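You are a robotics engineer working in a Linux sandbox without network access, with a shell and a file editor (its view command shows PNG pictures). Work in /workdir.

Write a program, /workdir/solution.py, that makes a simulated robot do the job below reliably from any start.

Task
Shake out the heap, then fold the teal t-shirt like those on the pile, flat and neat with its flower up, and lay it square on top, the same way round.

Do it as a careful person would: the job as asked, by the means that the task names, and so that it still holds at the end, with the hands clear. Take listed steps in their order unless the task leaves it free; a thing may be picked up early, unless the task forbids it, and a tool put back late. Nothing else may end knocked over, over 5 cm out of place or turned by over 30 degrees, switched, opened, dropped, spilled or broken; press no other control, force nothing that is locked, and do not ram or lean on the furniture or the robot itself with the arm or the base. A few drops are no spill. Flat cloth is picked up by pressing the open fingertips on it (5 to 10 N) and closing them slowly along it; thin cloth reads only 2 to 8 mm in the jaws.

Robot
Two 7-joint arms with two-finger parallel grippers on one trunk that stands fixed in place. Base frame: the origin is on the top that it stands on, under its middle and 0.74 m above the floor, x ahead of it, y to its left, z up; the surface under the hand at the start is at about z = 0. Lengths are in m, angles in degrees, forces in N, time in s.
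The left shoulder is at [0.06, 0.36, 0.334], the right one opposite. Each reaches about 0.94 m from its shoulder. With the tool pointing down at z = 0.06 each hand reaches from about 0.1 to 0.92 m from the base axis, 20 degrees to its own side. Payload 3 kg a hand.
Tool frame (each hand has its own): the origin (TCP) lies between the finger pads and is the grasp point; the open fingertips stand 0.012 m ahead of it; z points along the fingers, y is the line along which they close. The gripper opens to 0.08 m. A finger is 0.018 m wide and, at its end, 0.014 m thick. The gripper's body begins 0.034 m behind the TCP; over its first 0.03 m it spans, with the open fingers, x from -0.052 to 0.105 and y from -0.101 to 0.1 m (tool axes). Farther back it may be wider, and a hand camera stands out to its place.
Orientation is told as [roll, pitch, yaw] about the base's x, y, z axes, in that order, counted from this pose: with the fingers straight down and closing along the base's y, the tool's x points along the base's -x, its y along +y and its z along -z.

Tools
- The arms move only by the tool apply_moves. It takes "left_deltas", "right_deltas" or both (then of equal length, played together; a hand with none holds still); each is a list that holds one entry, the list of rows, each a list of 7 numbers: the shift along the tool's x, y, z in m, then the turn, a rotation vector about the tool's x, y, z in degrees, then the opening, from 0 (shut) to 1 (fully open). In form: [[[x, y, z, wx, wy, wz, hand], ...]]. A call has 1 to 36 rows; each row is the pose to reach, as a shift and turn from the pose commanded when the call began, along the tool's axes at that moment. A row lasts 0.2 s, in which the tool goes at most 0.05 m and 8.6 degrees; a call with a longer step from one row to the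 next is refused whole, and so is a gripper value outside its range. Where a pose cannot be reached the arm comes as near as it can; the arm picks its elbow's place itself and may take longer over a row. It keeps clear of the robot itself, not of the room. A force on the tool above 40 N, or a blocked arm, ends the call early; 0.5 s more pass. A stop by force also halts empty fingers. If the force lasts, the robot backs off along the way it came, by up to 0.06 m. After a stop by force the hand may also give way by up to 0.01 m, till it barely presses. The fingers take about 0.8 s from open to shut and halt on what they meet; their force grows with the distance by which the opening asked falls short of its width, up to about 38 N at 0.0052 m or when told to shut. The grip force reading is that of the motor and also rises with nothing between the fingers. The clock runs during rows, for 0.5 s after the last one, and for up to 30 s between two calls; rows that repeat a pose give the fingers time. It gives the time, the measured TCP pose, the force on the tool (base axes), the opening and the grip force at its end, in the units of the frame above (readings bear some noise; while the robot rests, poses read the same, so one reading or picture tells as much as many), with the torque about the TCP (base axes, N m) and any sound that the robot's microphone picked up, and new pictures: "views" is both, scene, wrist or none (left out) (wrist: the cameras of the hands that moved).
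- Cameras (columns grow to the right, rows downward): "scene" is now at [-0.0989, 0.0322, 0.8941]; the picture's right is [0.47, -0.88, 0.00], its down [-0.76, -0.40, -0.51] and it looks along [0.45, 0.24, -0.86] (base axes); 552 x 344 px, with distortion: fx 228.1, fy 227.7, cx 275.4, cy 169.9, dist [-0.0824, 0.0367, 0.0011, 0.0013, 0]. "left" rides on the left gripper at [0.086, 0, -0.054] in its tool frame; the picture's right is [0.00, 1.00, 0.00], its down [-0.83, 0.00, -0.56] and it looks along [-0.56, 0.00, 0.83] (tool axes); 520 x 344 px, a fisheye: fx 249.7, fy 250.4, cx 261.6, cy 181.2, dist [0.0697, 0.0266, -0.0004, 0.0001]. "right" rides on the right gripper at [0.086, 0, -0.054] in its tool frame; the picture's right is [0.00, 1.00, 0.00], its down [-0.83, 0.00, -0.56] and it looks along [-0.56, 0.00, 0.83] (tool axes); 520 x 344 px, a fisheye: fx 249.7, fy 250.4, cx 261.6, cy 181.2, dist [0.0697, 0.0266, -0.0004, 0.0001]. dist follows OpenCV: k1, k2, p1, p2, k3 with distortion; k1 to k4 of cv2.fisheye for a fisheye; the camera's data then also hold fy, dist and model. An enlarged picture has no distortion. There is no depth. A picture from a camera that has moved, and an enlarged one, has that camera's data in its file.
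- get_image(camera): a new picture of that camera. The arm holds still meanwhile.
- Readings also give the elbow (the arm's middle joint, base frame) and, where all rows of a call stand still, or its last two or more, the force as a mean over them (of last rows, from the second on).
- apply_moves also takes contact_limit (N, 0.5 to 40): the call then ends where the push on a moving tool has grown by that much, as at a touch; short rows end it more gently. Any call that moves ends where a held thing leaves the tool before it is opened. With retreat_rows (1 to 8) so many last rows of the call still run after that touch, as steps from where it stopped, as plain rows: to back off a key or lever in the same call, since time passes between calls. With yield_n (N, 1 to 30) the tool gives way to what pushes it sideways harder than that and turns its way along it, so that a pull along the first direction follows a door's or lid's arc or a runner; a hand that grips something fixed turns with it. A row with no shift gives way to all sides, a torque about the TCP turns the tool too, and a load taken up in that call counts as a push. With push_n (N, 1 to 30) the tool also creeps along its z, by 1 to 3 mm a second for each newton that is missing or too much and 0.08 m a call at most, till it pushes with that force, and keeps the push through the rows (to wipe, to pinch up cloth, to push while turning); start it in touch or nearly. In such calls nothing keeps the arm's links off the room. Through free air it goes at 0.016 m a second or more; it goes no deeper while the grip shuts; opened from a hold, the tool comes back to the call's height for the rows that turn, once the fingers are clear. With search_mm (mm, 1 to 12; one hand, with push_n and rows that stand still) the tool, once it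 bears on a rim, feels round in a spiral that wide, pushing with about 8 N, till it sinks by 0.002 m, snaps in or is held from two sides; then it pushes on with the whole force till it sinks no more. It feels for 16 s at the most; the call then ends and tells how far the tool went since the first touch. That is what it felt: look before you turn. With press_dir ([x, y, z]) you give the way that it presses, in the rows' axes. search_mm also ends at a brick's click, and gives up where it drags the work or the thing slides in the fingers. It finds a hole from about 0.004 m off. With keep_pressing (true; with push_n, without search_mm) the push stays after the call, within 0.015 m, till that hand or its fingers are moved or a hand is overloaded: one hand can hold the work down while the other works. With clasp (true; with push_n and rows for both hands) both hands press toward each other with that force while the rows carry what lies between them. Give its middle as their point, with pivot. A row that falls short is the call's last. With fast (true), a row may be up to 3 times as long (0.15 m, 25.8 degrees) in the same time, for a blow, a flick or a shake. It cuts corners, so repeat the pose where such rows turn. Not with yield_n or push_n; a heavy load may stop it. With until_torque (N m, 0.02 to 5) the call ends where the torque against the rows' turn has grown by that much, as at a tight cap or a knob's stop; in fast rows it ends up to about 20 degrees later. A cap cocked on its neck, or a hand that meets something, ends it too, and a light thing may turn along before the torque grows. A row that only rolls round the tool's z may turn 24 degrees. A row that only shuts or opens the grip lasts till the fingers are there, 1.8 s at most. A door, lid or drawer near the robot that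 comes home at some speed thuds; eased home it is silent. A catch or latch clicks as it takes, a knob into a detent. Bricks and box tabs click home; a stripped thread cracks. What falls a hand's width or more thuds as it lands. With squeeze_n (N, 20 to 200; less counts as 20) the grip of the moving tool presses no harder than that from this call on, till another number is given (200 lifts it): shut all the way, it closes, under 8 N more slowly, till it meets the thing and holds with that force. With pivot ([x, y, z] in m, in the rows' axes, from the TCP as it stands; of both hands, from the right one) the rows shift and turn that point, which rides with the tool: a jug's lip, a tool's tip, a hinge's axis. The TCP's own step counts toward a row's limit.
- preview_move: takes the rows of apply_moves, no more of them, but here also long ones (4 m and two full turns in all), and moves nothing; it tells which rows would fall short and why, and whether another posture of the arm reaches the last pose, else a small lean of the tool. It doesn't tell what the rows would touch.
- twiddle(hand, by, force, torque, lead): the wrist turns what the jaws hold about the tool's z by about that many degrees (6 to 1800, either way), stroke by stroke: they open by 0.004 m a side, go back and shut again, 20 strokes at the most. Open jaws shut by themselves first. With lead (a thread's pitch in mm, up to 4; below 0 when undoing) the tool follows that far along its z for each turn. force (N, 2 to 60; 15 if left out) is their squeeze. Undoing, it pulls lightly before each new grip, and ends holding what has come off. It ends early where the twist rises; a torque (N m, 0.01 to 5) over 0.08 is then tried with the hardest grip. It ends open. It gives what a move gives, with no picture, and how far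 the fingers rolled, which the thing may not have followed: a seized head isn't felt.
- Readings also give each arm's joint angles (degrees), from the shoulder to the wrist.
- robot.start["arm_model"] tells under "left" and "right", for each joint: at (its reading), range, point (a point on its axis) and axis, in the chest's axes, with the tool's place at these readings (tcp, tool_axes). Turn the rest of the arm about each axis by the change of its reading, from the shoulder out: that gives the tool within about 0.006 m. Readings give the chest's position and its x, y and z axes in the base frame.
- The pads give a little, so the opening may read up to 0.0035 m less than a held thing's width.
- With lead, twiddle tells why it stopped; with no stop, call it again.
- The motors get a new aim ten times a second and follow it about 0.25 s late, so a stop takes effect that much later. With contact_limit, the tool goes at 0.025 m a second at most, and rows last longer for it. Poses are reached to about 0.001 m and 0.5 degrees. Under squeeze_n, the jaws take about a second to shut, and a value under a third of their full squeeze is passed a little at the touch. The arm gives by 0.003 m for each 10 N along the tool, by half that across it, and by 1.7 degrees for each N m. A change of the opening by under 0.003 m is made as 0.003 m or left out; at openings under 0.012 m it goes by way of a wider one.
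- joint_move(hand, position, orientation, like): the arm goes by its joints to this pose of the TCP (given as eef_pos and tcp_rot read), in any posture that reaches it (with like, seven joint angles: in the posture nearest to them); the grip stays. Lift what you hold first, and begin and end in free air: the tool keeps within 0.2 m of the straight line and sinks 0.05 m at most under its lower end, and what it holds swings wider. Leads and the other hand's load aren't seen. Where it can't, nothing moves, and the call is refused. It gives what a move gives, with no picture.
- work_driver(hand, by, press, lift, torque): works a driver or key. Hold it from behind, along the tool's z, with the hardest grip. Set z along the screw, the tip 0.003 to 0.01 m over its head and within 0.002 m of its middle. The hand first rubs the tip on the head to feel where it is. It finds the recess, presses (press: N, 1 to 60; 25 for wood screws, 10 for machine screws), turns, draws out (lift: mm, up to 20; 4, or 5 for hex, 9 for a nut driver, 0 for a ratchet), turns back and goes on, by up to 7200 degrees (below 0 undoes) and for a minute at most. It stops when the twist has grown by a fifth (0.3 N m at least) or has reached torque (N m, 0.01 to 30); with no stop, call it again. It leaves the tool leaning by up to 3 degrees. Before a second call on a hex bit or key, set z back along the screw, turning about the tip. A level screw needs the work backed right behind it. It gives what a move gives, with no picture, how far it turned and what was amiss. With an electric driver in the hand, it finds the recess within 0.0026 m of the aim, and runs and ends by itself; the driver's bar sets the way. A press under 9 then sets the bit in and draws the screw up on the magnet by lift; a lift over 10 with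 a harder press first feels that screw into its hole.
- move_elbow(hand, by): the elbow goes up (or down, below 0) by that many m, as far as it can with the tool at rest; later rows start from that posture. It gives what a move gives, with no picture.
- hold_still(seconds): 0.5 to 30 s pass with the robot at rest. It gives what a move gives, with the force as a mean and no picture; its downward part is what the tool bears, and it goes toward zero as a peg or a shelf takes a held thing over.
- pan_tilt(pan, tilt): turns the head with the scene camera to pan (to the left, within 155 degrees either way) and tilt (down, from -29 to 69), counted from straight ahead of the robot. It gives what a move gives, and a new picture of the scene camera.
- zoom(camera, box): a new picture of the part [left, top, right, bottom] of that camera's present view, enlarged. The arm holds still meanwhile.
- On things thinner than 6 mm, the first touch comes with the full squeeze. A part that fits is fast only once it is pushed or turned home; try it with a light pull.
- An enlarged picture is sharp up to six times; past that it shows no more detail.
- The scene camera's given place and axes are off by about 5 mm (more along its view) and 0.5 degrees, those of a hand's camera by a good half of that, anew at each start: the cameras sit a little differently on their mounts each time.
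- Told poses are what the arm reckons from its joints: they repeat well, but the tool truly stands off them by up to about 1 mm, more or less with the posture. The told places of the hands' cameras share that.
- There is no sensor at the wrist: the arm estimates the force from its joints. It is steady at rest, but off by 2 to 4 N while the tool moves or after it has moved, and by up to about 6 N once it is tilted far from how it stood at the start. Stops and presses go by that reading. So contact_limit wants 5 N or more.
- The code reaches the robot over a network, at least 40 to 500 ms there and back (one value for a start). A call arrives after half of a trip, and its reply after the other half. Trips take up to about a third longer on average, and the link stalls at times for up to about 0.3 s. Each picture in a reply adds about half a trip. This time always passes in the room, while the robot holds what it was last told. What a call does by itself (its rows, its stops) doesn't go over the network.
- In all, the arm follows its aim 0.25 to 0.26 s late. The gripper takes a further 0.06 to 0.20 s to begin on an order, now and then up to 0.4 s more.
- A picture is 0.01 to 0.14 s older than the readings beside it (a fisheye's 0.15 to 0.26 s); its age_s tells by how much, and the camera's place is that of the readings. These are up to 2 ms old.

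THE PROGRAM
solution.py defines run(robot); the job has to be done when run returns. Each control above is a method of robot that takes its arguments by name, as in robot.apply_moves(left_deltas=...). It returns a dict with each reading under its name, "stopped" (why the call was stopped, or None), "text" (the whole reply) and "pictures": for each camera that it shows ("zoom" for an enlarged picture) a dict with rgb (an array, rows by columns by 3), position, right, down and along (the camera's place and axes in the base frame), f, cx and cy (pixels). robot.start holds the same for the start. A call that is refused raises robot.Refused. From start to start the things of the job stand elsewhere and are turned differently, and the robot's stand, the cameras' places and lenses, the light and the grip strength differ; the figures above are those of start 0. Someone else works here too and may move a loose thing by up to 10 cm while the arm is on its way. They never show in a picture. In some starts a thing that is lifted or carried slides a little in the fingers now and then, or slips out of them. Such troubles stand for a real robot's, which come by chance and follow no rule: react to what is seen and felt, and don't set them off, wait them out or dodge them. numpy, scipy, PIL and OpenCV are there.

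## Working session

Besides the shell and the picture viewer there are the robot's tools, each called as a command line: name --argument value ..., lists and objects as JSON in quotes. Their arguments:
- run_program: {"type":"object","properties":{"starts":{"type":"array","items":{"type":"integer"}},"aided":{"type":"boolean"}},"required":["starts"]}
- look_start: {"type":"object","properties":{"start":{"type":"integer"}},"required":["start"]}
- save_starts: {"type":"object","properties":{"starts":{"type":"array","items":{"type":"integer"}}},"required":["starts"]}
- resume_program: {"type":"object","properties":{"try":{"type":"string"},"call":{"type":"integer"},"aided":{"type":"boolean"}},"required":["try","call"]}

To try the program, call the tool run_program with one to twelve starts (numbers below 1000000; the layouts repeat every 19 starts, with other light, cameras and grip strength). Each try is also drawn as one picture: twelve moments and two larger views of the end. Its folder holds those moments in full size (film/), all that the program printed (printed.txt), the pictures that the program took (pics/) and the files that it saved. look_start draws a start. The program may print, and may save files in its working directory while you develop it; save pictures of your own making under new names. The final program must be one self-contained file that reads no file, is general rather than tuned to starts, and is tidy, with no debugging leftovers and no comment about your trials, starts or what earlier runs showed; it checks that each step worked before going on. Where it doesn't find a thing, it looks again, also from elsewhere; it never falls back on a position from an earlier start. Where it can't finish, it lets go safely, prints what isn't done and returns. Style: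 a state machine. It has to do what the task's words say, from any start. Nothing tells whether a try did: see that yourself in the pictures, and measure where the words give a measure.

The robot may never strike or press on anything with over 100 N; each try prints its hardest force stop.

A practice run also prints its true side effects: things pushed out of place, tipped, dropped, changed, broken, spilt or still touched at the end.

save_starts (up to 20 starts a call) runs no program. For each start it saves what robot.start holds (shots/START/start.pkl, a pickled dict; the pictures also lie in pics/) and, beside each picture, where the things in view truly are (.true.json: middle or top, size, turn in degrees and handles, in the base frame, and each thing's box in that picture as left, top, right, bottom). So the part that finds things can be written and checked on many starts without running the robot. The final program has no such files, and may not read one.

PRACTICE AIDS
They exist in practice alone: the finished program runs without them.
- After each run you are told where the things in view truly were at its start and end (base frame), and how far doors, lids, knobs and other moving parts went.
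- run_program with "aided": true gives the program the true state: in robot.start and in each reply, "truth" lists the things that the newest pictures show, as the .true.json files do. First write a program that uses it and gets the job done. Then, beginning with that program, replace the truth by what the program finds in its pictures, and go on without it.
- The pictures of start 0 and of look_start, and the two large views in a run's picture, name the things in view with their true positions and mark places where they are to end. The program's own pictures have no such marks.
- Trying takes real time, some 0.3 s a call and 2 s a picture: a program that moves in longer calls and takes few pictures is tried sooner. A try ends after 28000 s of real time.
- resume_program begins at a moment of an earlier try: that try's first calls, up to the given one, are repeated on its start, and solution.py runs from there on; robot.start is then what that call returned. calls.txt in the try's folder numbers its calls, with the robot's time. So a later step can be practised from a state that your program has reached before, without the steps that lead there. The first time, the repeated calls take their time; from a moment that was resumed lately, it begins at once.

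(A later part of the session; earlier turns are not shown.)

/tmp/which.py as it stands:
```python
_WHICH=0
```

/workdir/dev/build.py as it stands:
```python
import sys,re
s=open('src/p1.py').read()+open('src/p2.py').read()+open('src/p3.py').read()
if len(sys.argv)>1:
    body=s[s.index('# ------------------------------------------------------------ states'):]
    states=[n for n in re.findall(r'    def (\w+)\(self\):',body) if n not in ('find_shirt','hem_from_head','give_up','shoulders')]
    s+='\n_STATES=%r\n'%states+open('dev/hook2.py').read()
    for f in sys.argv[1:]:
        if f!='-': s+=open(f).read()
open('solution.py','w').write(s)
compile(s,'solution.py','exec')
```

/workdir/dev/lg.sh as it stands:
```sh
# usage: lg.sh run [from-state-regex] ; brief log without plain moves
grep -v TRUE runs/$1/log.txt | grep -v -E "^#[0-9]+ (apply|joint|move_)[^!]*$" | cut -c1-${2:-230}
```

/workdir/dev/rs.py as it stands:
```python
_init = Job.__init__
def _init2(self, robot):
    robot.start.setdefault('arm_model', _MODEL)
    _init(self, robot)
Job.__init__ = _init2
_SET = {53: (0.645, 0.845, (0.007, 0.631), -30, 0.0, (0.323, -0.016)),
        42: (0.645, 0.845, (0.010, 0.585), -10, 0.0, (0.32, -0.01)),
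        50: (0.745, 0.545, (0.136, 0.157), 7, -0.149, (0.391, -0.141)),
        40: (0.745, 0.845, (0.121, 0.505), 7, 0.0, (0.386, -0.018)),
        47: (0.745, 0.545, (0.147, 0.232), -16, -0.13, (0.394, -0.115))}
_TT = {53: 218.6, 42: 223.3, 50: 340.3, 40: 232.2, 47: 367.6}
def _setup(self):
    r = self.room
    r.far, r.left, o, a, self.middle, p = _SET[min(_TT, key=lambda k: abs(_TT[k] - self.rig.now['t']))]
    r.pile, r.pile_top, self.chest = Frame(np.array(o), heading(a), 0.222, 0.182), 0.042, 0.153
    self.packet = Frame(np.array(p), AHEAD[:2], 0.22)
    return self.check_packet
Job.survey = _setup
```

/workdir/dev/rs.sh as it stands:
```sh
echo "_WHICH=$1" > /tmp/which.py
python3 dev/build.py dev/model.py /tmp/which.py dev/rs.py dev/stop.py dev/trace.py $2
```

```bash
cd /workdir; sh dev/rs.sh 0; cat shots/0/pics/*scene*.true.json | head -60
```

```text
{"time_s": 0.0, "things": [{"name": "teal t-shirt", "centre": [0.209, 0.113, 0.035], "corners": [[0.105, 0.122, 0.007], [0.215, -0.006, 0.011], [0.315, 0.085, 0.002], [0.21, 0.206, 0.007]], "top_z": 0.117, "own_corners": [[0.216, 0.157, 0.001], [0.236, 0.107, 0.002], [0.219, -0.002, 0.001], [0.151, 0.153, 0.001]], "lies_open": 0.18, "neck": [0.208, 0.084, 0.056], "box": [270, 194, 324, 238]}, {"name": "folded teal t-shirt", "centre": [0.163, 0.562, 0.031], "size": [0.189, 0.229, 0.021], "yaw": -107.0, "tilt": 0, "foot_top_z": [0.021, 0.042], "box": [189, 153, 213, 162]}, {"name": "folded teal t-shirt", "centre": [0.172, 0.563, 0.01], "size": [0.189, 0.229, 0.021], "yaw": -110.0, "tilt": 0, "foot_top_z": [-0.002, 0.022]}, {"name": "purple cloth", "centre": [0.517, 0.684, 0.016], "corners": [[0.429, 0.661, 0.013], [0.491, 0.526, 0.022], [0.648, 0.703, 0.001], [0.483, 0.796, 0.001]], "top_z": 0.06, "own_corners":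 [[0.483, 0.796, 0.001], [0.429, 0.661, 0.013], [0.491, 0.526, 0.022], [0.628, 0.707, 0.001]], "lies_open": 0.37, "box": [200, 102, 248, 130]}, {"name": "window handle", "centre": [0.779, -0.093, 0.587], "handles": [[0.771, -0.094, 0.548]], "moves": "turns", "axis": [-1.0, 0.0, 0.0], "pivot": [0.813, -0.094, 0.628], "now": 0.0, "shut_open": [0.0, 90.0], "box": [438, -6, 475, 43]}]}
```

resume_program --try "031_start47" --call 149 --aided true

```text
start 47: the program ran to its end; ended at 402 s after 16 calls; force stops 0; side effects: none; picture: runs/038_start47/film.png
truly, at the start (base frame, m): teal t-shirt middle [0.212, -0.191, 0.032], its own corners (two of the hem, then the upper outer ends) [[0.133, -0.195, 0.001], [0.205, -0.186, 0.001], [0.262, -0.289, 0.001], [0.157, -0.114, 0.001]], the middle of its top edge [0.296, -0.213, 0.005], 20% lying open
truly, at the end (base frame, m): teal t-shirt middle [0.227, 0.205, 0.056], its own corners (two of the hem, then the upper outer ends) [[0.314, 0.211, 0.051], [0.269, 0.116, 0.05], [0.234, 0.184, 0.047], [0.275, 0.239, 0.052]], the middle of its top edge [0.335, 0.169, 0.043], 27% lying open; purple cloth middle [0.517, 0.384, 0.016], its own corners [[0.483, 0.496, 0.001], [0.429, 0.361, 0.013], [0.491, 0.226, 0.022], [0.628, 0.407, 0.001]], 37% lying open; folded teal t-shirt middle [0.243, 0.203, 0.031], turned -106.0 degrees; folded teal t-shirt middle [0.255, 0.201, 0.01], turned -108.0 degrees; window handle middle [0.779, -0.393, 0.587], turned to 0.0 degrees (shut 0.0, open 90.0)
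truly, parts that move: window handle turns from 0 (shut) to 90 (open) degrees: 0 at the start, 0 to 0 on the way, 0 at the end
The shirt lies folded on the pile.
```

```bash
cd /workdir; cat runs/038_start47/log.txt | cut -c1-420; ls runs/038_start47/pics
```

```text
STATE check_packet after call 0 wall 3
#1 apply n=8 t=370.1 w=5 | r 0.557 -0.087 0.296 F -0.7 0.2 -0.1 w 0.0799 q 6 21 27 96 -8 88 5
#2 TRUE {"corners":[[0.39,-0.023,0.01],[0.401,-0.211,0.018],[0.604,-0.199,0.013],[0.599,-0.04,0.015]],"top_z":0.038,"own_corners":[[0.571,-0.087,0.009],[0.554,-0.173,0.007],[0.496,-0.131,0.005],[0.526,-0.072,0.011]],"lies_open":0.27,"neck":[0.606,-0.12,0.002]}
   PILE [[[0.245, 0.201, 0.031], -106.0], [[0.255, 0.201, 0.01], -108.0]]
#3 apply n=7 t=372.8 w=10 | r 0.420 -0.491 0.359 F -1.2 1.6 0.2 w 0.0799 q -20 -30 0 144 0 66 -20
   as_folded Frame([0.394, -0.115] 2deg 0.221x0.190) [0.473, -0.115] 43.297 0.036
#4 apply n=11 t=376.1 w=14 | r 0.286 0.150 0.284 F -0.6 -0.4 -0.5 w 0.0799 q -16 2 78 129 26 42 104
#5 TRUE {"corners":[[0.39,-0.023,0.01],[0.401,-0.211,0.018],[0.604,-0.199,0.013],[0.599,-0.04,0.015]],"top_z":0.038,"own_corners":[[0.571,-0.087,0.009],[0.554,-0.173,0.007],[0.496,-0.131,0.005],[0.526,-0.072,0.011]],"lies_open":0.27,"neck":[0.606,-0.12,0.002]}
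   PILE [[[0.245, 0.201, 0.031], -106.0], [[0.255, 0.201, 0.01], -108.0]]
#6 apply n=10 t=379.2 w=18 | r 0.421 -0.491 0.360 F -1.6 -0.3 1.4 w 0.0799 q -20 -30 -0 144 -0 66 -20
   as_folded Frame([0.144, 0.23] -15deg 0.222x0.183) [0.209, 0.214] 44.918 0.037
   as_folded Frame([0.144, 0.23] -15deg 0.222x0.183) [0.209, 0.214] 44.918 0.037
STATE tow after call 6 wall 18
   draw 1 [[[0.373, 0.009], -2], [[0.347, 0.043], -4], [[0.325, 0.072], -5], [[0.306, 0.099], -6], [[0.288, 0.124], -7], [[0.273, 0.148], -8], [[0.257, 0.173], -10], [[0.243, 0.199], -11], [[0.228, 0.226], -12], [[0.214, 0.254], -14], [[0.2, 0.282], -15], [[0.189, 0.305], -16]]
   pinch {'left': [[0.406, -0.035, 0.02], 27.141, [-0.39, -0.335, -0.858]]}
#7 apply n=7 t=382.7 w=23 | l 0.433 -0.010 0.078 F -0.3 0.8 -1.1 w 0.0446 q 18 27 20 126 33 41 34
#8 apply n=3 t=384.0 w=26 | l 0.414 -0.027 0.035 F -0.2 0.2 0.0 w 0.0446 q 20 33 22 125 34 35 33
#9 apply n=12 t=387.1 w=52 | l 0.415 -0.049 0.021 F 0.3 4.3 6.8 w 0.0053 q 22 37 21 122 34 33 35
#10 apply n=18 t=391.4 w=93 | l 0.188 0.305 0.072 F 1.4 0.7 -1.2 w 0.0050 q -4 2 13 171 16 54 9
   let_go {'left': [[0.189, 0.305, 0.072], 11.918, [-0.729, -0.106, -0.677]]}
#11 apply n=1 t=392.6 w=105 | l 0.188 0.305 0.072 F 1.2 1.4 -1.3 w 0.0399 q -4 2 13 171 16 54 9
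#12 apply n=3 t=393.9 w=114 | l 0.240 0.312 0.120 F -0.3 -0.6 -1.4 w 0.0399 q -5 -4 11 164 12 68 10
#13 apply n=6 t=396.1 w=117 | l 0.422 0.298 0.360 F 1.7 1.4 -3.5 w 0.0799 q -2 -34 11 147 6 68 4
STATE check_stack after call 13 wall 117
#14 apply n=11 t=399.2 w=120 | r 0.265 0.152 0.338 F -1.4 -0.5 -0.1 w 0.0799 q -18 -22 75 125 48 60 94
#15 TRUE {"corners":[[0.114,0.149,0.063],[0.307,0.088,0.06],[0.353,0.256,0.057],[0.161,0.321,0.058]],"top_z":0.083,"own_corners":[[0.314,0.211,0.051],[0.269,0.116,0.05],[0.234,0.184,0.047],[0.275,0.239,0.052]],"lies_open":0.27,"neck":[0.335,0.169,0.043]}
   PILE [[[0.243, 0.203, 0.031], -106.0]]
#16 apply n=10 t=402.3 w=125 | r 0.420 -0.493 0.360 F 1.2 0.9 1.0 w 0.0799 q -20 -30 -0 144 -0 66 -20
   STACK Frame([0.144, 0.239] -15deg 0.221x0.190) goal Frame([0.15, 0.228] -15deg 0.221x0.190) misfit 0.009
   STACK Frame([0.144, 0.239] -15deg 0.221x0.190) goal Frame([0.15, 0.228] -15deg 0.221x0.190) misfit 0.009
PRINT The shirt lies folded on the pile.
188_right.json
188_right.png
191_right.json
191_right.png
202_right.json
202_right.png
```

View /workdir/runs/038_start47/film.png

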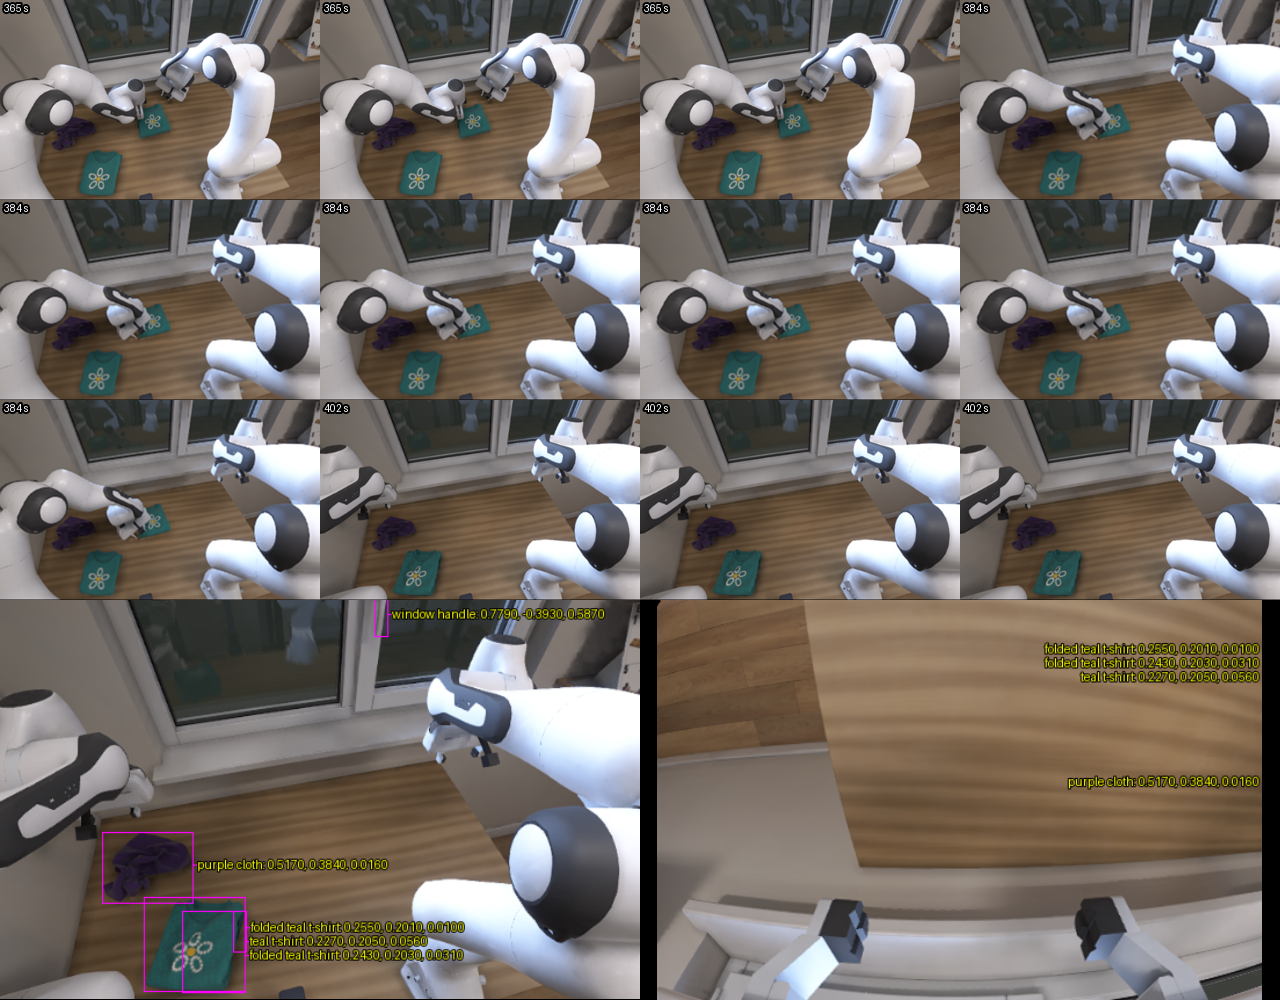

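```bash
cd /workdir; cat dev/tc.py; python3 dev/tc.py runs/038_start47/pics/188_right.png:0.5,-0.11,0.02 runs/038_start47/pics/191_right.png:0.245,0.2,0.04 runs/038_start47/pics/202_right.png:0.245,0.2,0.06
```

```text
# top views centred on given points: tc.py file:x,y,z ...
import sys; sys.path.insert(0,'dev')
from cam import *
ims=[]
for a in sys.argv[1:]:
    f,c=a.split(':'); c=[float(v) for v in c.split(',')]; x,y,z=c[:3]; r=c[3] if len(c)>3 else 0.165
    im=topview(load(f),x-r,x+r,y-r,y+r,r/275,z,True)[:550,:550,::-1].astype(np.float32)
    im=np.clip(255*(im/np.percentile(im,99))**0.9,0,255).astype(np.uint8).copy(); im=cv2.resize(im,(550,550))
    cv2.putText(im,f.replace('runs/','').replace('pics/',''),(3,im.shape[0]-6),0,.45,(0,255,255),1); ims.append(im)
n=min(3,len(ims))
while len(ims)%n: ims.append(ims[0]*0)
cv2.imwrite('pics/m.png',np.vstack([np.hstack(ims[i:i+n]) for i in range(0,len(ims),n)]))
```

View /workdir/pics/m.png

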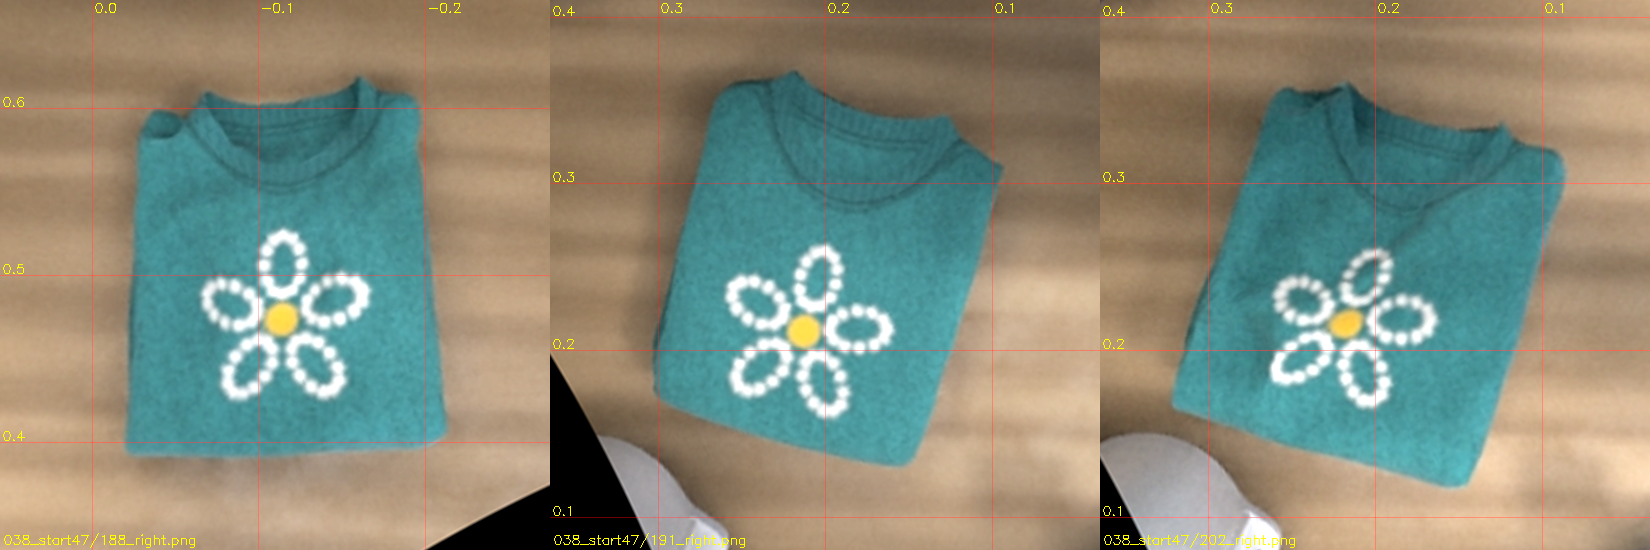

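resume_program --try "033_start42" --call 105 --aided true

```text
start 42: the program ran to its end; ended at 314 s after 46 calls; force stops 0; side effects: none; picture: runs/039_start42/film.png
truly, at the start (base frame, m): teal t-shirt middle [0.109, 0.113, 0.035], its own corners (two of the hem, then the upper outer ends) [[0.116, 0.157, 0.001], [0.136, 0.107, 0.002], [0.119, -0.003, 0.001], [0.051, 0.153, 0.001]], the middle of its top edge [0.108, 0.083, 0.056], 18% lying open; purple cloth middle [0.418, 0.683, 0.016], its own corners [[0.383, 0.795, 0.001], [0.329, 0.661, 0.013], [0.391, 0.526, 0.022], [0.528, 0.707, 0.001]], 37% lying open; folded teal t-shirt middle [0.12, 0.566, 0.031], turned -100.0 degrees
truly, at the end (base frame, m): teal t-shirt middle [0.092, 0.561, 0.055], its own corners (two of the hem, then the upper outer ends) [[0.183, 0.589, 0.051], [0.163, 0.506, 0.054], [0.095, 0.505, 0.057], [0.115, 0.622, 0.05]], the middle of its top edge [0.202, 0.536, 0.043], 27% lying open; window handle middle [0.679, -0.094, 0.587], turned to 0.0 degrees (shut 0.0, open 90.0)
truly, parts that move: window handle turns from 0 (shut) to 90 (open) degrees: 0 at the start, 0 to 0 on the way, 0 at the end
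The shirt lies folded on the pile.
```

resume_program --try "033_start53" --call 103 --aided true

```text
start 53: the program ran to its end; ended at 280 s after 27 calls; force stops 0; side effects: none; picture: runs/040_start53/film.png
truly, at the start (base frame, m): teal t-shirt middle [0.106, 0.091, 0.032], its own corners (two of the hem, then the upper outer ends) [[0.185, 0.095, 0.001], [0.113, 0.086, 0.001], [0.057, 0.189, 0.001], [0.161, 0.014, 0.001]], the middle of its top edge [0.022, 0.113, 0.005], 21% lying open; purple cloth middle [0.418, 0.683, 0.016], its own corners [[0.383, 0.795, 0.001], [0.329, 0.661, 0.013], [0.391, 0.526, 0.022], [0.528, 0.707, 0.001]], 37% lying open
truly, at the end (base frame, m): teal t-shirt middle [0.086, 0.579, 0.054], its own corners (two of the hem, then the upper outer ends) [[0.181, 0.568, 0.051], [0.104, 0.506, 0.057], [0.077, 0.55, 0.06], [0.126, 0.592, 0.05]], the middle of its top edge [0.18, 0.519, 0.043], 28% lying open; window handle middle [0.679, -0.094, 0.587], turned to 0.0 degrees (shut 0.0, open 90.0)
truly, parts that move: window handle turns from 0 (shut) to 90 (open) degrees: 0 at the start, 0 to 0 on the way, 0 at the end
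The shirt lies folded on the pile.
```

```bash
cd /workdir; for r in 039_start42 040_start53; do echo == $r; grep -v -E "^#[0-9]+ (apply|joint|move_)[^!]*$" runs/$r/log.txt | cut -c1-420; ls runs/$r/pics | grep png | tr '\n' ' '; done
```

```text
== 039_start42
STATE check_packet after call 0 wall 9
#2 TRUE {"corners":[[0.317,0.091,0.027],[0.311,-0.086,0.014],[0.528,-0.08,0.02],[0.521,0.092,0.014]],"top_z":0.036,"own_corners":[[0.499,0.033,0.01],[0.495,-0.036,0.012],[0.428,-0.048,0.016],[0.424,0.062,0.009]],"lies_open":0.28,"neck":[0.53,-0.001,0.002]}
   as_folded Frame([0.316, 0.007] -2deg 0.224x0.190) [0.396, -0.003] 42.047 0.038
#5 TRUE {"corners":[[0.317,0.091,0.027],[0.311,-0.086,0.014],[0.528,-0.08,0.02],[0.521,0.092,0.014]],"top_z":0.036,"own_corners":[[0.499,0.033,0.01],[0.495,-0.036,0.012],[0.428,-0.048,0.016],[0.424,0.062,0.009]],"lies_open":0.28,"neck":[0.53,-0.001,0.002]}
   PILE [[[0.12, 0.566, 0.031], -100.0], [[0.13, 0.563, 0.01], -102.0]]
   as_folded Frame([0.005, 0.583] -9deg 0.229x0.190) [0.075, 0.571] 47.302 0.04
   as_folded Frame([0.005, 0.583] -9deg 0.229x0.190) [0.075, 0.571] 47.302 0.04
STATE tow after call 6 wall 22
   draw 1 [[[0.323, 0.167], -14], [[0.32, 0.23], -22], [[0.317, 0.283], -27], [[0.312, 0.329], -30], [[0.303, 0.37], -31], [[0.289, 0.41], -30], [[0.268, 0.45], -27], [[0.24, 0.493], -24], [[0.204, 0.539], -19], [[0.162, 0.588], -15], [[0.116, 0.639], -11], [[0.074, 0.683], -9]]
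   pinch {'left': [[0.33, 0.082, 0.019], 2.983, [-0.251, -0.148, -0.957]]}
   let_go {'left': [[0.074, 0.683, 0.072], -5.958, [-0.274, -0.178, -0.945]]}
STATE check_stack after call 13 wall 120
#15 TRUE {"corners":[[0.057,0.693,0.039],[0.062,0.52,0.055],[0.278,0.536,0.058],[0.243,0.7,0.001]],"top_z":0.073,"own_corners":[[0.248,0.633,0.034],[0.246,0.568,0.045],[0.179,0.554,0.058],[0.174,0.662,0.034]],"lies_open":0.27,"neck":[0.261,0.611,0.022]}
   PILE [[[0.12, 0.566, 0.031], -100.0], [[0.13, 0.563, 0.01], -102.0]]
   STACK Frame([0.059, 0.613] 4deg 0.224x0.190) goal Frame([0.013, 0.582] -9deg 0.224x0.190) misfit 0.09
   goal Frame([0.013, 0.582] -9deg 0.224x0.190) packet Frame([0.059, 0.613] 4deg 0.224x0.190) spin 13.0 misfit 0.09 pulls [[-1, [[0.006, 0.508], -9.942]], [-2, [[0.202, 0.498], -11.673]]]
STATE nudge after call 16 wall 126
   goal Frame([0.013, 0.582] -9deg 0.224x0.190) packet Frame([0.059, 0.613] 4deg 0.224x0.190) spin 13.0 misfit 0.09 pulls [[-1, [[0.006, 0.508], -9.942]], [-2, [[0.202, 0.498], -11.673]]]
   draw -1 [[[0.06, 0.525], -3], [[0.042, 0.519], -5], [[0.024, 0.514], -8], [[0.006, 0.508], -10]]
   pinch {'left': [[0.084, 0.531, 0.058], 98.914, [0.207, -0.683, -0.7]]}
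   let_go {'left': [[0.006, 0.508, 0.072], 88.972, [0.086, -0.709, -0.7]]}
STATE check_stack after call 23 wall 230
#25 TRUE {"corners":[[-0.021,0.498,0.063],[0.183,0.472,0.072],[0.197,0.649,0.056],[-0.002,0.664,0.05]],"top_z":0.078,"own_corners":[[0.183,0.587,0.051],[0.164,0.513,0.052],[0.095,0.513,0.057],[0.116,0.628,0.051]],"lies_open":0.27,"neck":[0.194,0.551,0.043]}
   PILE [[[0.12, 0.566, 0.031], -100.0], [[0.13, 0.563, 0.01], -102.0]]
   STACK Frame([-0.018, 0.578] -6deg 0.224x0.190) goal Frame([0.013, 0.582] -9deg 0.224x0.190) misfit 0.036
   goal Frame([0.013, 0.582] -9deg 0.224x0.190) packet Frame([-0.018, 0.578] -6deg 0.224x0.190) spin 3.1 misfit 0.036 pulls [[2, [[0.169, 0.64], -7.3]]]
STATE nudge after call 26 wall 237
   goal Frame([0.013, 0.582] -9deg 0.224x0.190) packet Frame([-0.018, 0.578] -6deg 0.224x0.190) spin 3.1 misfit 0.036 pulls [[2, [[0.169, 0.64], -7.3]]]
   draw 2 [[[0.146, 0.64], -2], [[0.154, 0.64], -4], [[0.161, 0.64], -6], [[0.169, 0.64], -7]]
   pinch {'left': [[0.14, 0.634, 0.058], 14.106, [-0.456, -0.239, -0.858]]}
   let_go {'left': [[0.169, 0.64, 0.072], 6.806, [-0.482, -0.179, -0.858]]}
STATE check_stack after call 33 wall 297
#35 TRUE {"corners":[[-0.012,0.496,0.056],[0.192,0.482,0.066],[0.209,0.659,0.055],[0.009,0.666,0.061]],"top_z":0.084,"own_corners":[[0.183,0.59,0.051],[0.167,0.518,0.052],[0.095,0.513,0.057],[0.115,0.623,0.05]],"lies_open":0.28,"neck":[0.206,0.561,0.043]}
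   PILE [[[0.12, 0.566, 0.031], -100.0], [[0.13, 0.563, 0.01], -102.0]]
   STACK Frame([-0.006, 0.589] -8deg 0.224x0.190) goal Frame([0.013, 0.582] -9deg 0.224x0.190) misfit 0.022
   goal Frame([0.013, 0.582] -9deg 0.224x0.190) packet Frame([-0.006, 0.589] -8deg 0.224x0.190) spin 1.2 misfit 0.022 pulls [[-2, [[0.141, 0.48], 0.841]]]
STATE nudge after call 36 wall 303
   goal Frame([0.013, 0.582] -9deg 0.224x0.190) packet Frame([-0.006, 0.589] -8deg 0.224x0.190) spin 1.2 misfit 0.022 pulls [[-2, [[0.141, 0.48], 0.841]]]
   draw -2 [[[0.135, 0.489], 0], [[0.137, 0.486], 0], [[0.139, 0.483], 1], [[0.141, 0.48], 1]]
   pinch {'left': [[0.129, 0.497, 0.058], 32.206, [-0.651, -0.294, -0.7]]}
   let_go {'left': [[0.141, 0.48, 0.072], 33.046, [-0.646, -0.303, -0.7]]}
STATE check_stack after call 43 wall 376
#45 TRUE {"corners":[[-0.013,0.495,0.05],[0.175,0.46,0.059],[0.206,0.645,0.057],[0.01,0.657,0.072]],"top_z":0.083,"own_corners":[[0.183,0.589,0.051],[0.163,0.506,0.054],[0.095,0.505,0.057],[0.115,0.622,0.05]],"lies_open":0.27,"neck":[0.202,0.536,0.043]}
   PILE [[[0.12, 0.566, 0.031], -100.0], [[0.13, 0.563, 0.01], -102.0]]
   STACK Frame([-0.0, 0.571] -10deg 0.224x0.190) goal Frame([0.013, 0.582] -9deg 0.224x0.190) misfit 0.017
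PRINT The shirt lies folded on the pile.
137_right.png 140_left.png 152_left.png 164_left.png 175_left.png 186_left.png == 040_start53
STATE check_packet after call 0 wall 6
#2 TRUE {"corners":[[0.315,0.066,0.012],[0.347,-0.102,0.015],[0.537,-0.082,0.014],[0.531,0.081,0.013]],"top_z":0.044,"own_corners":[[0.5,0.029,0.009],[0.479,-0.052,0.017],[0.433,-0.035,0.023],[0.437,0.014,0.008]],"lies_open":0.27,"neck":[0.532,-0.002,0.002]}
   as_folded Frame([0.322, -0.018] 6deg 0.224x0.180) [0.398, -0.005] 45.094 0.035
#5 TRUE {"corners":[[0.315,0.066,0.012],[0.347,-0.102,0.015],[0.537,-0.082,0.014],[0.531,0.081,0.013]],"top_z":0.044,"own_corners":[[0.5,0.029,0.009],[0.479,-0.052,0.017],[0.433,-0.035,0.023],[0.437,0.014,0.008]],"lies_open":0.27,"neck":[0.532,-0.002,0.002]}
   PILE [[[0.107, 0.573, 0.031], -121.0], [[0.115, 0.576, 0.01], -123.0]]
   as_folded Frame([0.009, 0.633] -31deg 0.221x0.182) [0.068, 0.596] 42.534 0.037
   as_folded Frame([0.009, 0.633] -31deg 0.221x0.182) [0.068, 0.596] 42.534 0.037
STATE tow after call 6 wall 19
   draw 1 [[[0.316, 0.108], -9], [[0.304, 0.164], -18], [[0.291, 0.227], -25], [[0.276, 0.294], -30], [[0.261, 0.362], -34], [[0.246, 0.43], -36], [[0.23, 0.495], -37], [[0.215, 0.555], -38], [[0.2, 0.609], -38], [[0.185, 0.655], -38], [[0.173, 0.692], -37], [[0.163, 0.718], -37]]
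   pinch {'left': [[0.328, 0.056, 0.019], 10.613, [-0.23, -0.18, -0.957]]}
   let_go {'left': [[0.163, 0.718, 0.071], -25.903, [-0.292, -0.008, -0.957]]}
STATE check_stack after call 13 wall 129
#15 TRUE {"corners":[[0.13,0.562,0.05],[0.301,0.523,0.013],[0.347,0.688,0.001],[0.143,0.729,0.022]],"top_z":0.089,"own_corners":[[0.305,0.629,0.01],[0.26,0.564,0.029],[0.237,0.602,0.052],[0.242,0.64,0.011]],"lies_open":0.25,"neck":[0.329,0.602,0.002]}
   PILE [[[0.107, 0.573, 0.031], -121.0], [[0.115, 0.576, 0.01], -123.0]]
   STACK Frame([0.134, 0.645] -9deg 0.224x0.180) goal Frame([0.011, 0.631] -31deg 0.224x0.180) misfit 0.165
   goal Frame([0.011, 0.631] -31deg 0.224x0.180) packet Frame([0.134, 0.645] -9deg 0.224x0.180) spin 21.8 misfit 0.165 pulls [[-1, [[-0.006, 0.542], -17.556]]]
STATE nudge after call 16 wall 136
   goal Frame([0.011, 0.631] -31deg 0.224x0.180) packet Frame([0.134, 0.645] -9deg 0.224x0.180) spin 21.8 misfit 0.165 pulls [[-1, [[-0.006, 0.542], -17.556]]]
   draw -1 [[[0.109, 0.557], -6], [[0.071, 0.552], -11], [[0.032, 0.547], -14], [[-0.006, 0.542], -18]]
   pinch {'left': [[0.153, 0.562, 0.058], 86.014, [0.085, -0.507, -0.858]]}
   let_go {'left': [[-0.006, 0.542, 0.072], 90.367, [0.175, -0.721, -0.67]]}
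STATE check_stack after call 24 wall 272
#26 TRUE {"corners":[[-0.023,0.537,0.077],[0.123,0.443,0.049],[0.224,0.612,0.051],[0.036,0.695,0.058]],"top_z":0.085,"own_corners":[[0.181,0.568,0.051],[0.104,0.506,0.057],[0.077,0.55,0.06],[0.126,0.592,0.05]],"lies_open":0.28,"neck":[0.18,0.519,0.043]}
   PILE [[[0.104, 0.572, 0.031], -121.0], [[0.115, 0.576, 0.01], -124.0]]
   STACK Frame([-0.003, 0.62] -28deg 0.224x0.180) goal Frame([0.011, 0.631] -31deg 0.224x0.180) misfit 0.017
   STACK Frame([-0.003, 0.62] -28deg 0.224x0.180) goal Frame([0.011, 0.631] -31deg 0.224x0.180) misfit 0.017
PRINT The shirt lies folded on the pile.
135_right.png 138_left.png 150_left.png 163_left.png 
```

```bash
cd /workdir; a=runs/039_start42/pics; b=runs/040_start53/pics; python3 dev/tc.py $a/140_left.png:0.12,0.566,0.04 $a/164_left.png:0.12,0.566,0.06 $a/175_left.png:0.12,0.566,0.06 $a/186_left.png:0.12,0.566,0.06 $b/138_left.png:0.107,0.573,0.04 $b/163_left.png:0.107,0.573,0.06
```

```text
(no output)
```

View /workdir/pics/m.png

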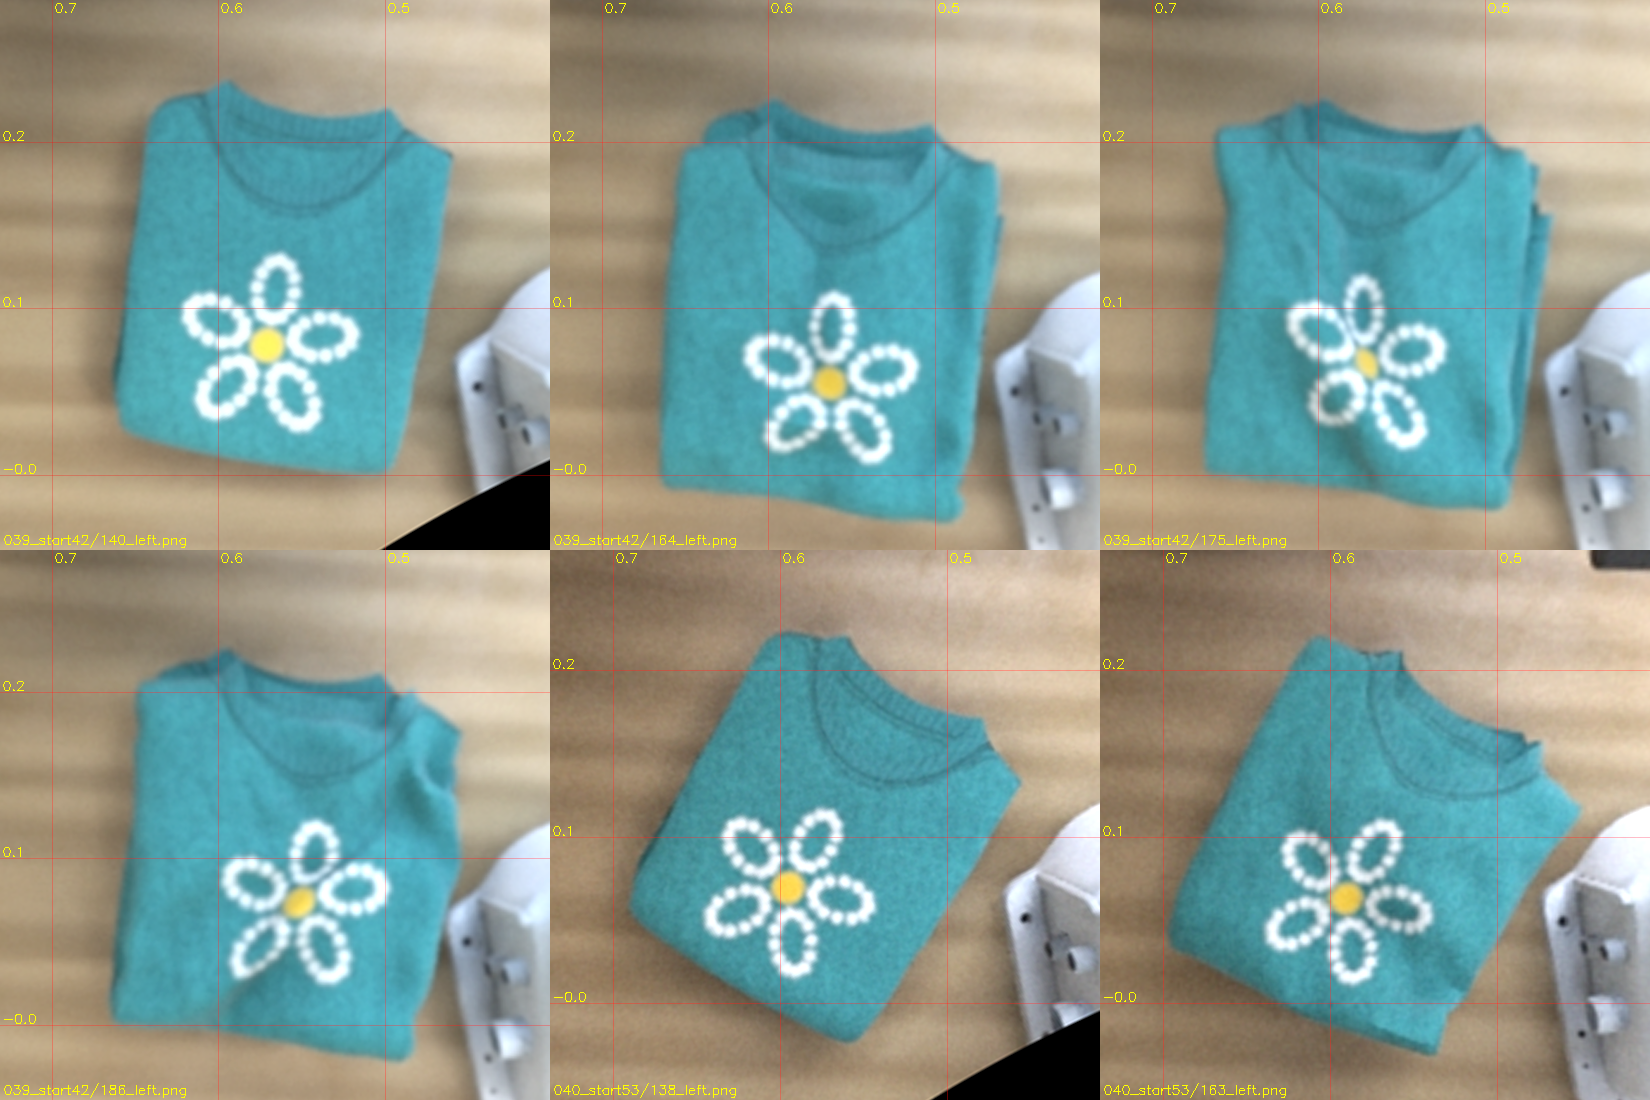

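```bash
cd /workdir; for r in runs/03[1-3]_*; do echo $r $(grep table_edges $r/log.txt | sed 's/.*table_edges//' | tr '\n' ' '); done; grep -E "^#[0-9]+ apply n=12" runs/039_start42/log.txt runs/040_start53/log.txt | cut -c1-150; sh dev/lg.sh 033_start44 330 | tail -30
```

```text
runs/031_start40 [0.735, 0.835] [0.735, 0.85]
runs/031_start42 [0.65, 0.865] [0.655, 0.865] [0.65, 0.865] [0.655, 0.87] [0.65, 0.865] [0.655, 0.865]
runs/031_start44 [0.74, 0.565] [0.76, 0.56]
runs/031_start45 [0.75, 0.535] [0.745, 0.525]
runs/031_start47 [0.73, 0.535] [0.73, 0.54]
runs/031_start49 [0.745, 0.855] [0.75, 0.86]
runs/032_start38 [0.75, 0.845] [0.75, 0.845]
runs/032_start42 [0.65, 0.865] [0.655, 0.865]
runs/032_start43 [0.74, 0.84] [0.74, 0.855]
runs/032_start44 [0.74, 0.565] [0.765, 0.565]
runs/032_start45 [0.75, 0.535] [0.745, 0.525]
runs/032_start46 [0.635, 0.84] [0.64, 0.85]
runs/032_start48 [0.74, 0.535] [0.735, 0.535]
runs/032_start49 [0.745, 0.855] [0.75, 0.86]
runs/032_start50 [0.725, 0.545] [0.73, 0.55]
runs/032_start53 [0.655, 0.84] [0.65, 0.845]
runs/032_start54 [0.755, 0.545] [0.75, 0.545]
runs/032_start55 [0.64, 0.835] [0.64, 0.845]
runs/033_start38 [0.75, 0.845] [0.75, 0.845] [0.75, 0.545] [0.75, 0.545]
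runs/033_start42 [0.65, 0.865] [0.655, 0.87] [0.65, None] [0.65, None]
runs/033_start44 [0.74, 0.565] [0.765, 0.56] [0.74, None] [0.74, None]
runs/033_start45 [0.75, 0.535] [0.745, 0.525] [0.75, None] [0.75, None]
runs/033_start50 [0.725, 0.545] [0.73, 0.545] [0.745, None] [0.745, None]
runs/033_start53 [0.655, 0.84] [0.65, 0.845] [0.645, 0.55] [0.65, None]
runs/039_start42/log.txt:#9 apply n=12 t=241.4 w=53 | l 0.332 0.066 0.028 F 0.2 -2.1 3.9 w 0.0052 q 20 21 23 149 27 18 18
runs/039_start42/log.txt:#19 apply n=12 t=266.0 w=172 | l 0.099 0.537 0.062 F -0.5 -2.7 13.6 w 0.0081 q -57 8 -29 164 22 55 -12
runs/039_start42/log.txt:#29 apply n=12 t=284.7 w=270 | l 0.149 0.616 0.063 F 1.9 -5.0 7.9 w 0.0067 q -41 7 -22 161 -24 41 -30
runs/039_start42/log.txt:#39 apply n=12 t=304.0 w=344 | l 0.130 0.517 0.069 F 2.7 -1.9 3.8 w 0.0061 q -40 4 -10 168 -22 53 6
runs/040_start53/log.txt:#9 apply n=12 t=237.5 w=52 | l 0.332 0.041 0.026 F 0.7 -0.3 3.4 w 0.0042 q 26 23 21 147 33 16 23
runs/040_start53/log.txt:#19 apply n=12 t=261.4 w=176 | l 0.170 0.566 0.066 F -3.1 -1.7 5.5 w 0.0077 q -43 2 -25 166 25 42 -8
runs/040_start53/log.txt:#23 apply n=12 t=273.9 w=270 | l 0.420 0.340 0.359 F 0.7 0.4 1.3 w 0.0801 q -16 -36 17 148 11 68 -6
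   lowest_tip [0.454, -0.062, 0.361]
STATE spread_by_corners after call 37 wall 507
#39 move_ n=0 t=81.2 w=536 | l 0.500 -0.025 0.451 F 0.1 -0.9 -2.4 w 0.0040 q 3 -6 28 114 46 63 92 !! left hand out of reach, approached as far as the arm can: row 1
   let_go {'left': [[0.29, 0.015, 0.031], 52.531, [-0.407, 0.0, -0.914]], 'right': [[0.29, -0.454, 0.031], -76.364, [-0.35, 0.343, -0.872]]}
STATE examine after call 44 wall 624
   table_edges [0.74, None]
   open_hem [None, None]
STATE spread_by_sleeves after call 50 wall 644
   pinch {'left': [[0.266, 0.017, 0.013], -60.0, [-0.087, 0.15, -0.985]], 'right': [[0.526, -0.315, 0.012], 0.0, [0.0, 0.0, -1.0]]}
#53 apply n=12 t=123.9 w=771 | l 0.266 0.017 0.014 F 0.1 -1.5 -0.4 w 0.0037 q 34 24 20 146 -25 22 17 | r 0.527 -0.316 0.017 F 0.9 1.3 2.4 w 0.0040 q -1 27 5 140 -11 13 14 !! stopped in row 10 (left hand): the force on the tool passed its limit at 40 N (the readings are from after the stop); the commanded pose is now the measured
PRINT spread_by_sleeves: a move was stopped (stopped in row 10 (left hand): the force on the tool passed its limit at 40 N (the readings are from after the stop); the commanded pose is now the measured one)
STATE recover after call 53 wall 771
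STATE hang after call 55 wall 806
STATE take_lowest after call 58 wall 876
   lowest_tip [0.524, -0.212, 0.208]
STATE pass_over after call 64 wall 956
STATE take_lowest after call 67 wall 1049
   lowest_tip [0.434, -0.067, 0.351]
STATE spread_by_corners after call 73 wall 1130
   let_go {'left': [[0.29, 0.015, 0.026], 54.403, [-0.208, 0.0, -0.978]], 'right': [[0.29, -0.464, 0.03], -76.605, [-0.332, 0.351, -0.876]]}
STATE examine after call 79 wall 1261
   table_edges [0.74, None]
   open_hem [None, None]
STATE spread_by_sleeves after call 85 wall 1281
   pinch {'left': [[0.296, 0.019, 0.013], -30.0, [-0.15, 0.087, -0.985]], 'right': [[0.526, -0.344, 0.012], 0.0, [0.0, 0.0, -1.0]]}
   let_go {'left': [[0.26, 0.015, 0.026], -29.628, [0.147, 0.147, -0.978]], 'right': [[0.26, -0.395, 0.029], -4.768, [-0.641, 0.223, -0.734]]}
#93 apply n=7 t=224.7 w=1506 | l 0.401 0.263 0.336 F 2.0 -0.7 -0.1 w 0.0800 q 30 -36 -12 152 -9 63 20 | r 0.408 -0.499 0.335 F 1.2 0.5 -1.1 w 0.0800 q -12 -28 -9 145 -4 67 -18 !! the left forearm leant on something, up to 18 N stopped in row 7 (left hand): the arm was blocked; the commanded pose is now the measured one
PRINT spread_by_sleeves: a move was stopped (stopped in row 7 (left hand): the arm was blocked; the commanded pose is now the measured one)
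DEV STOP
PRINT The shirt lies folded on the pile.
```

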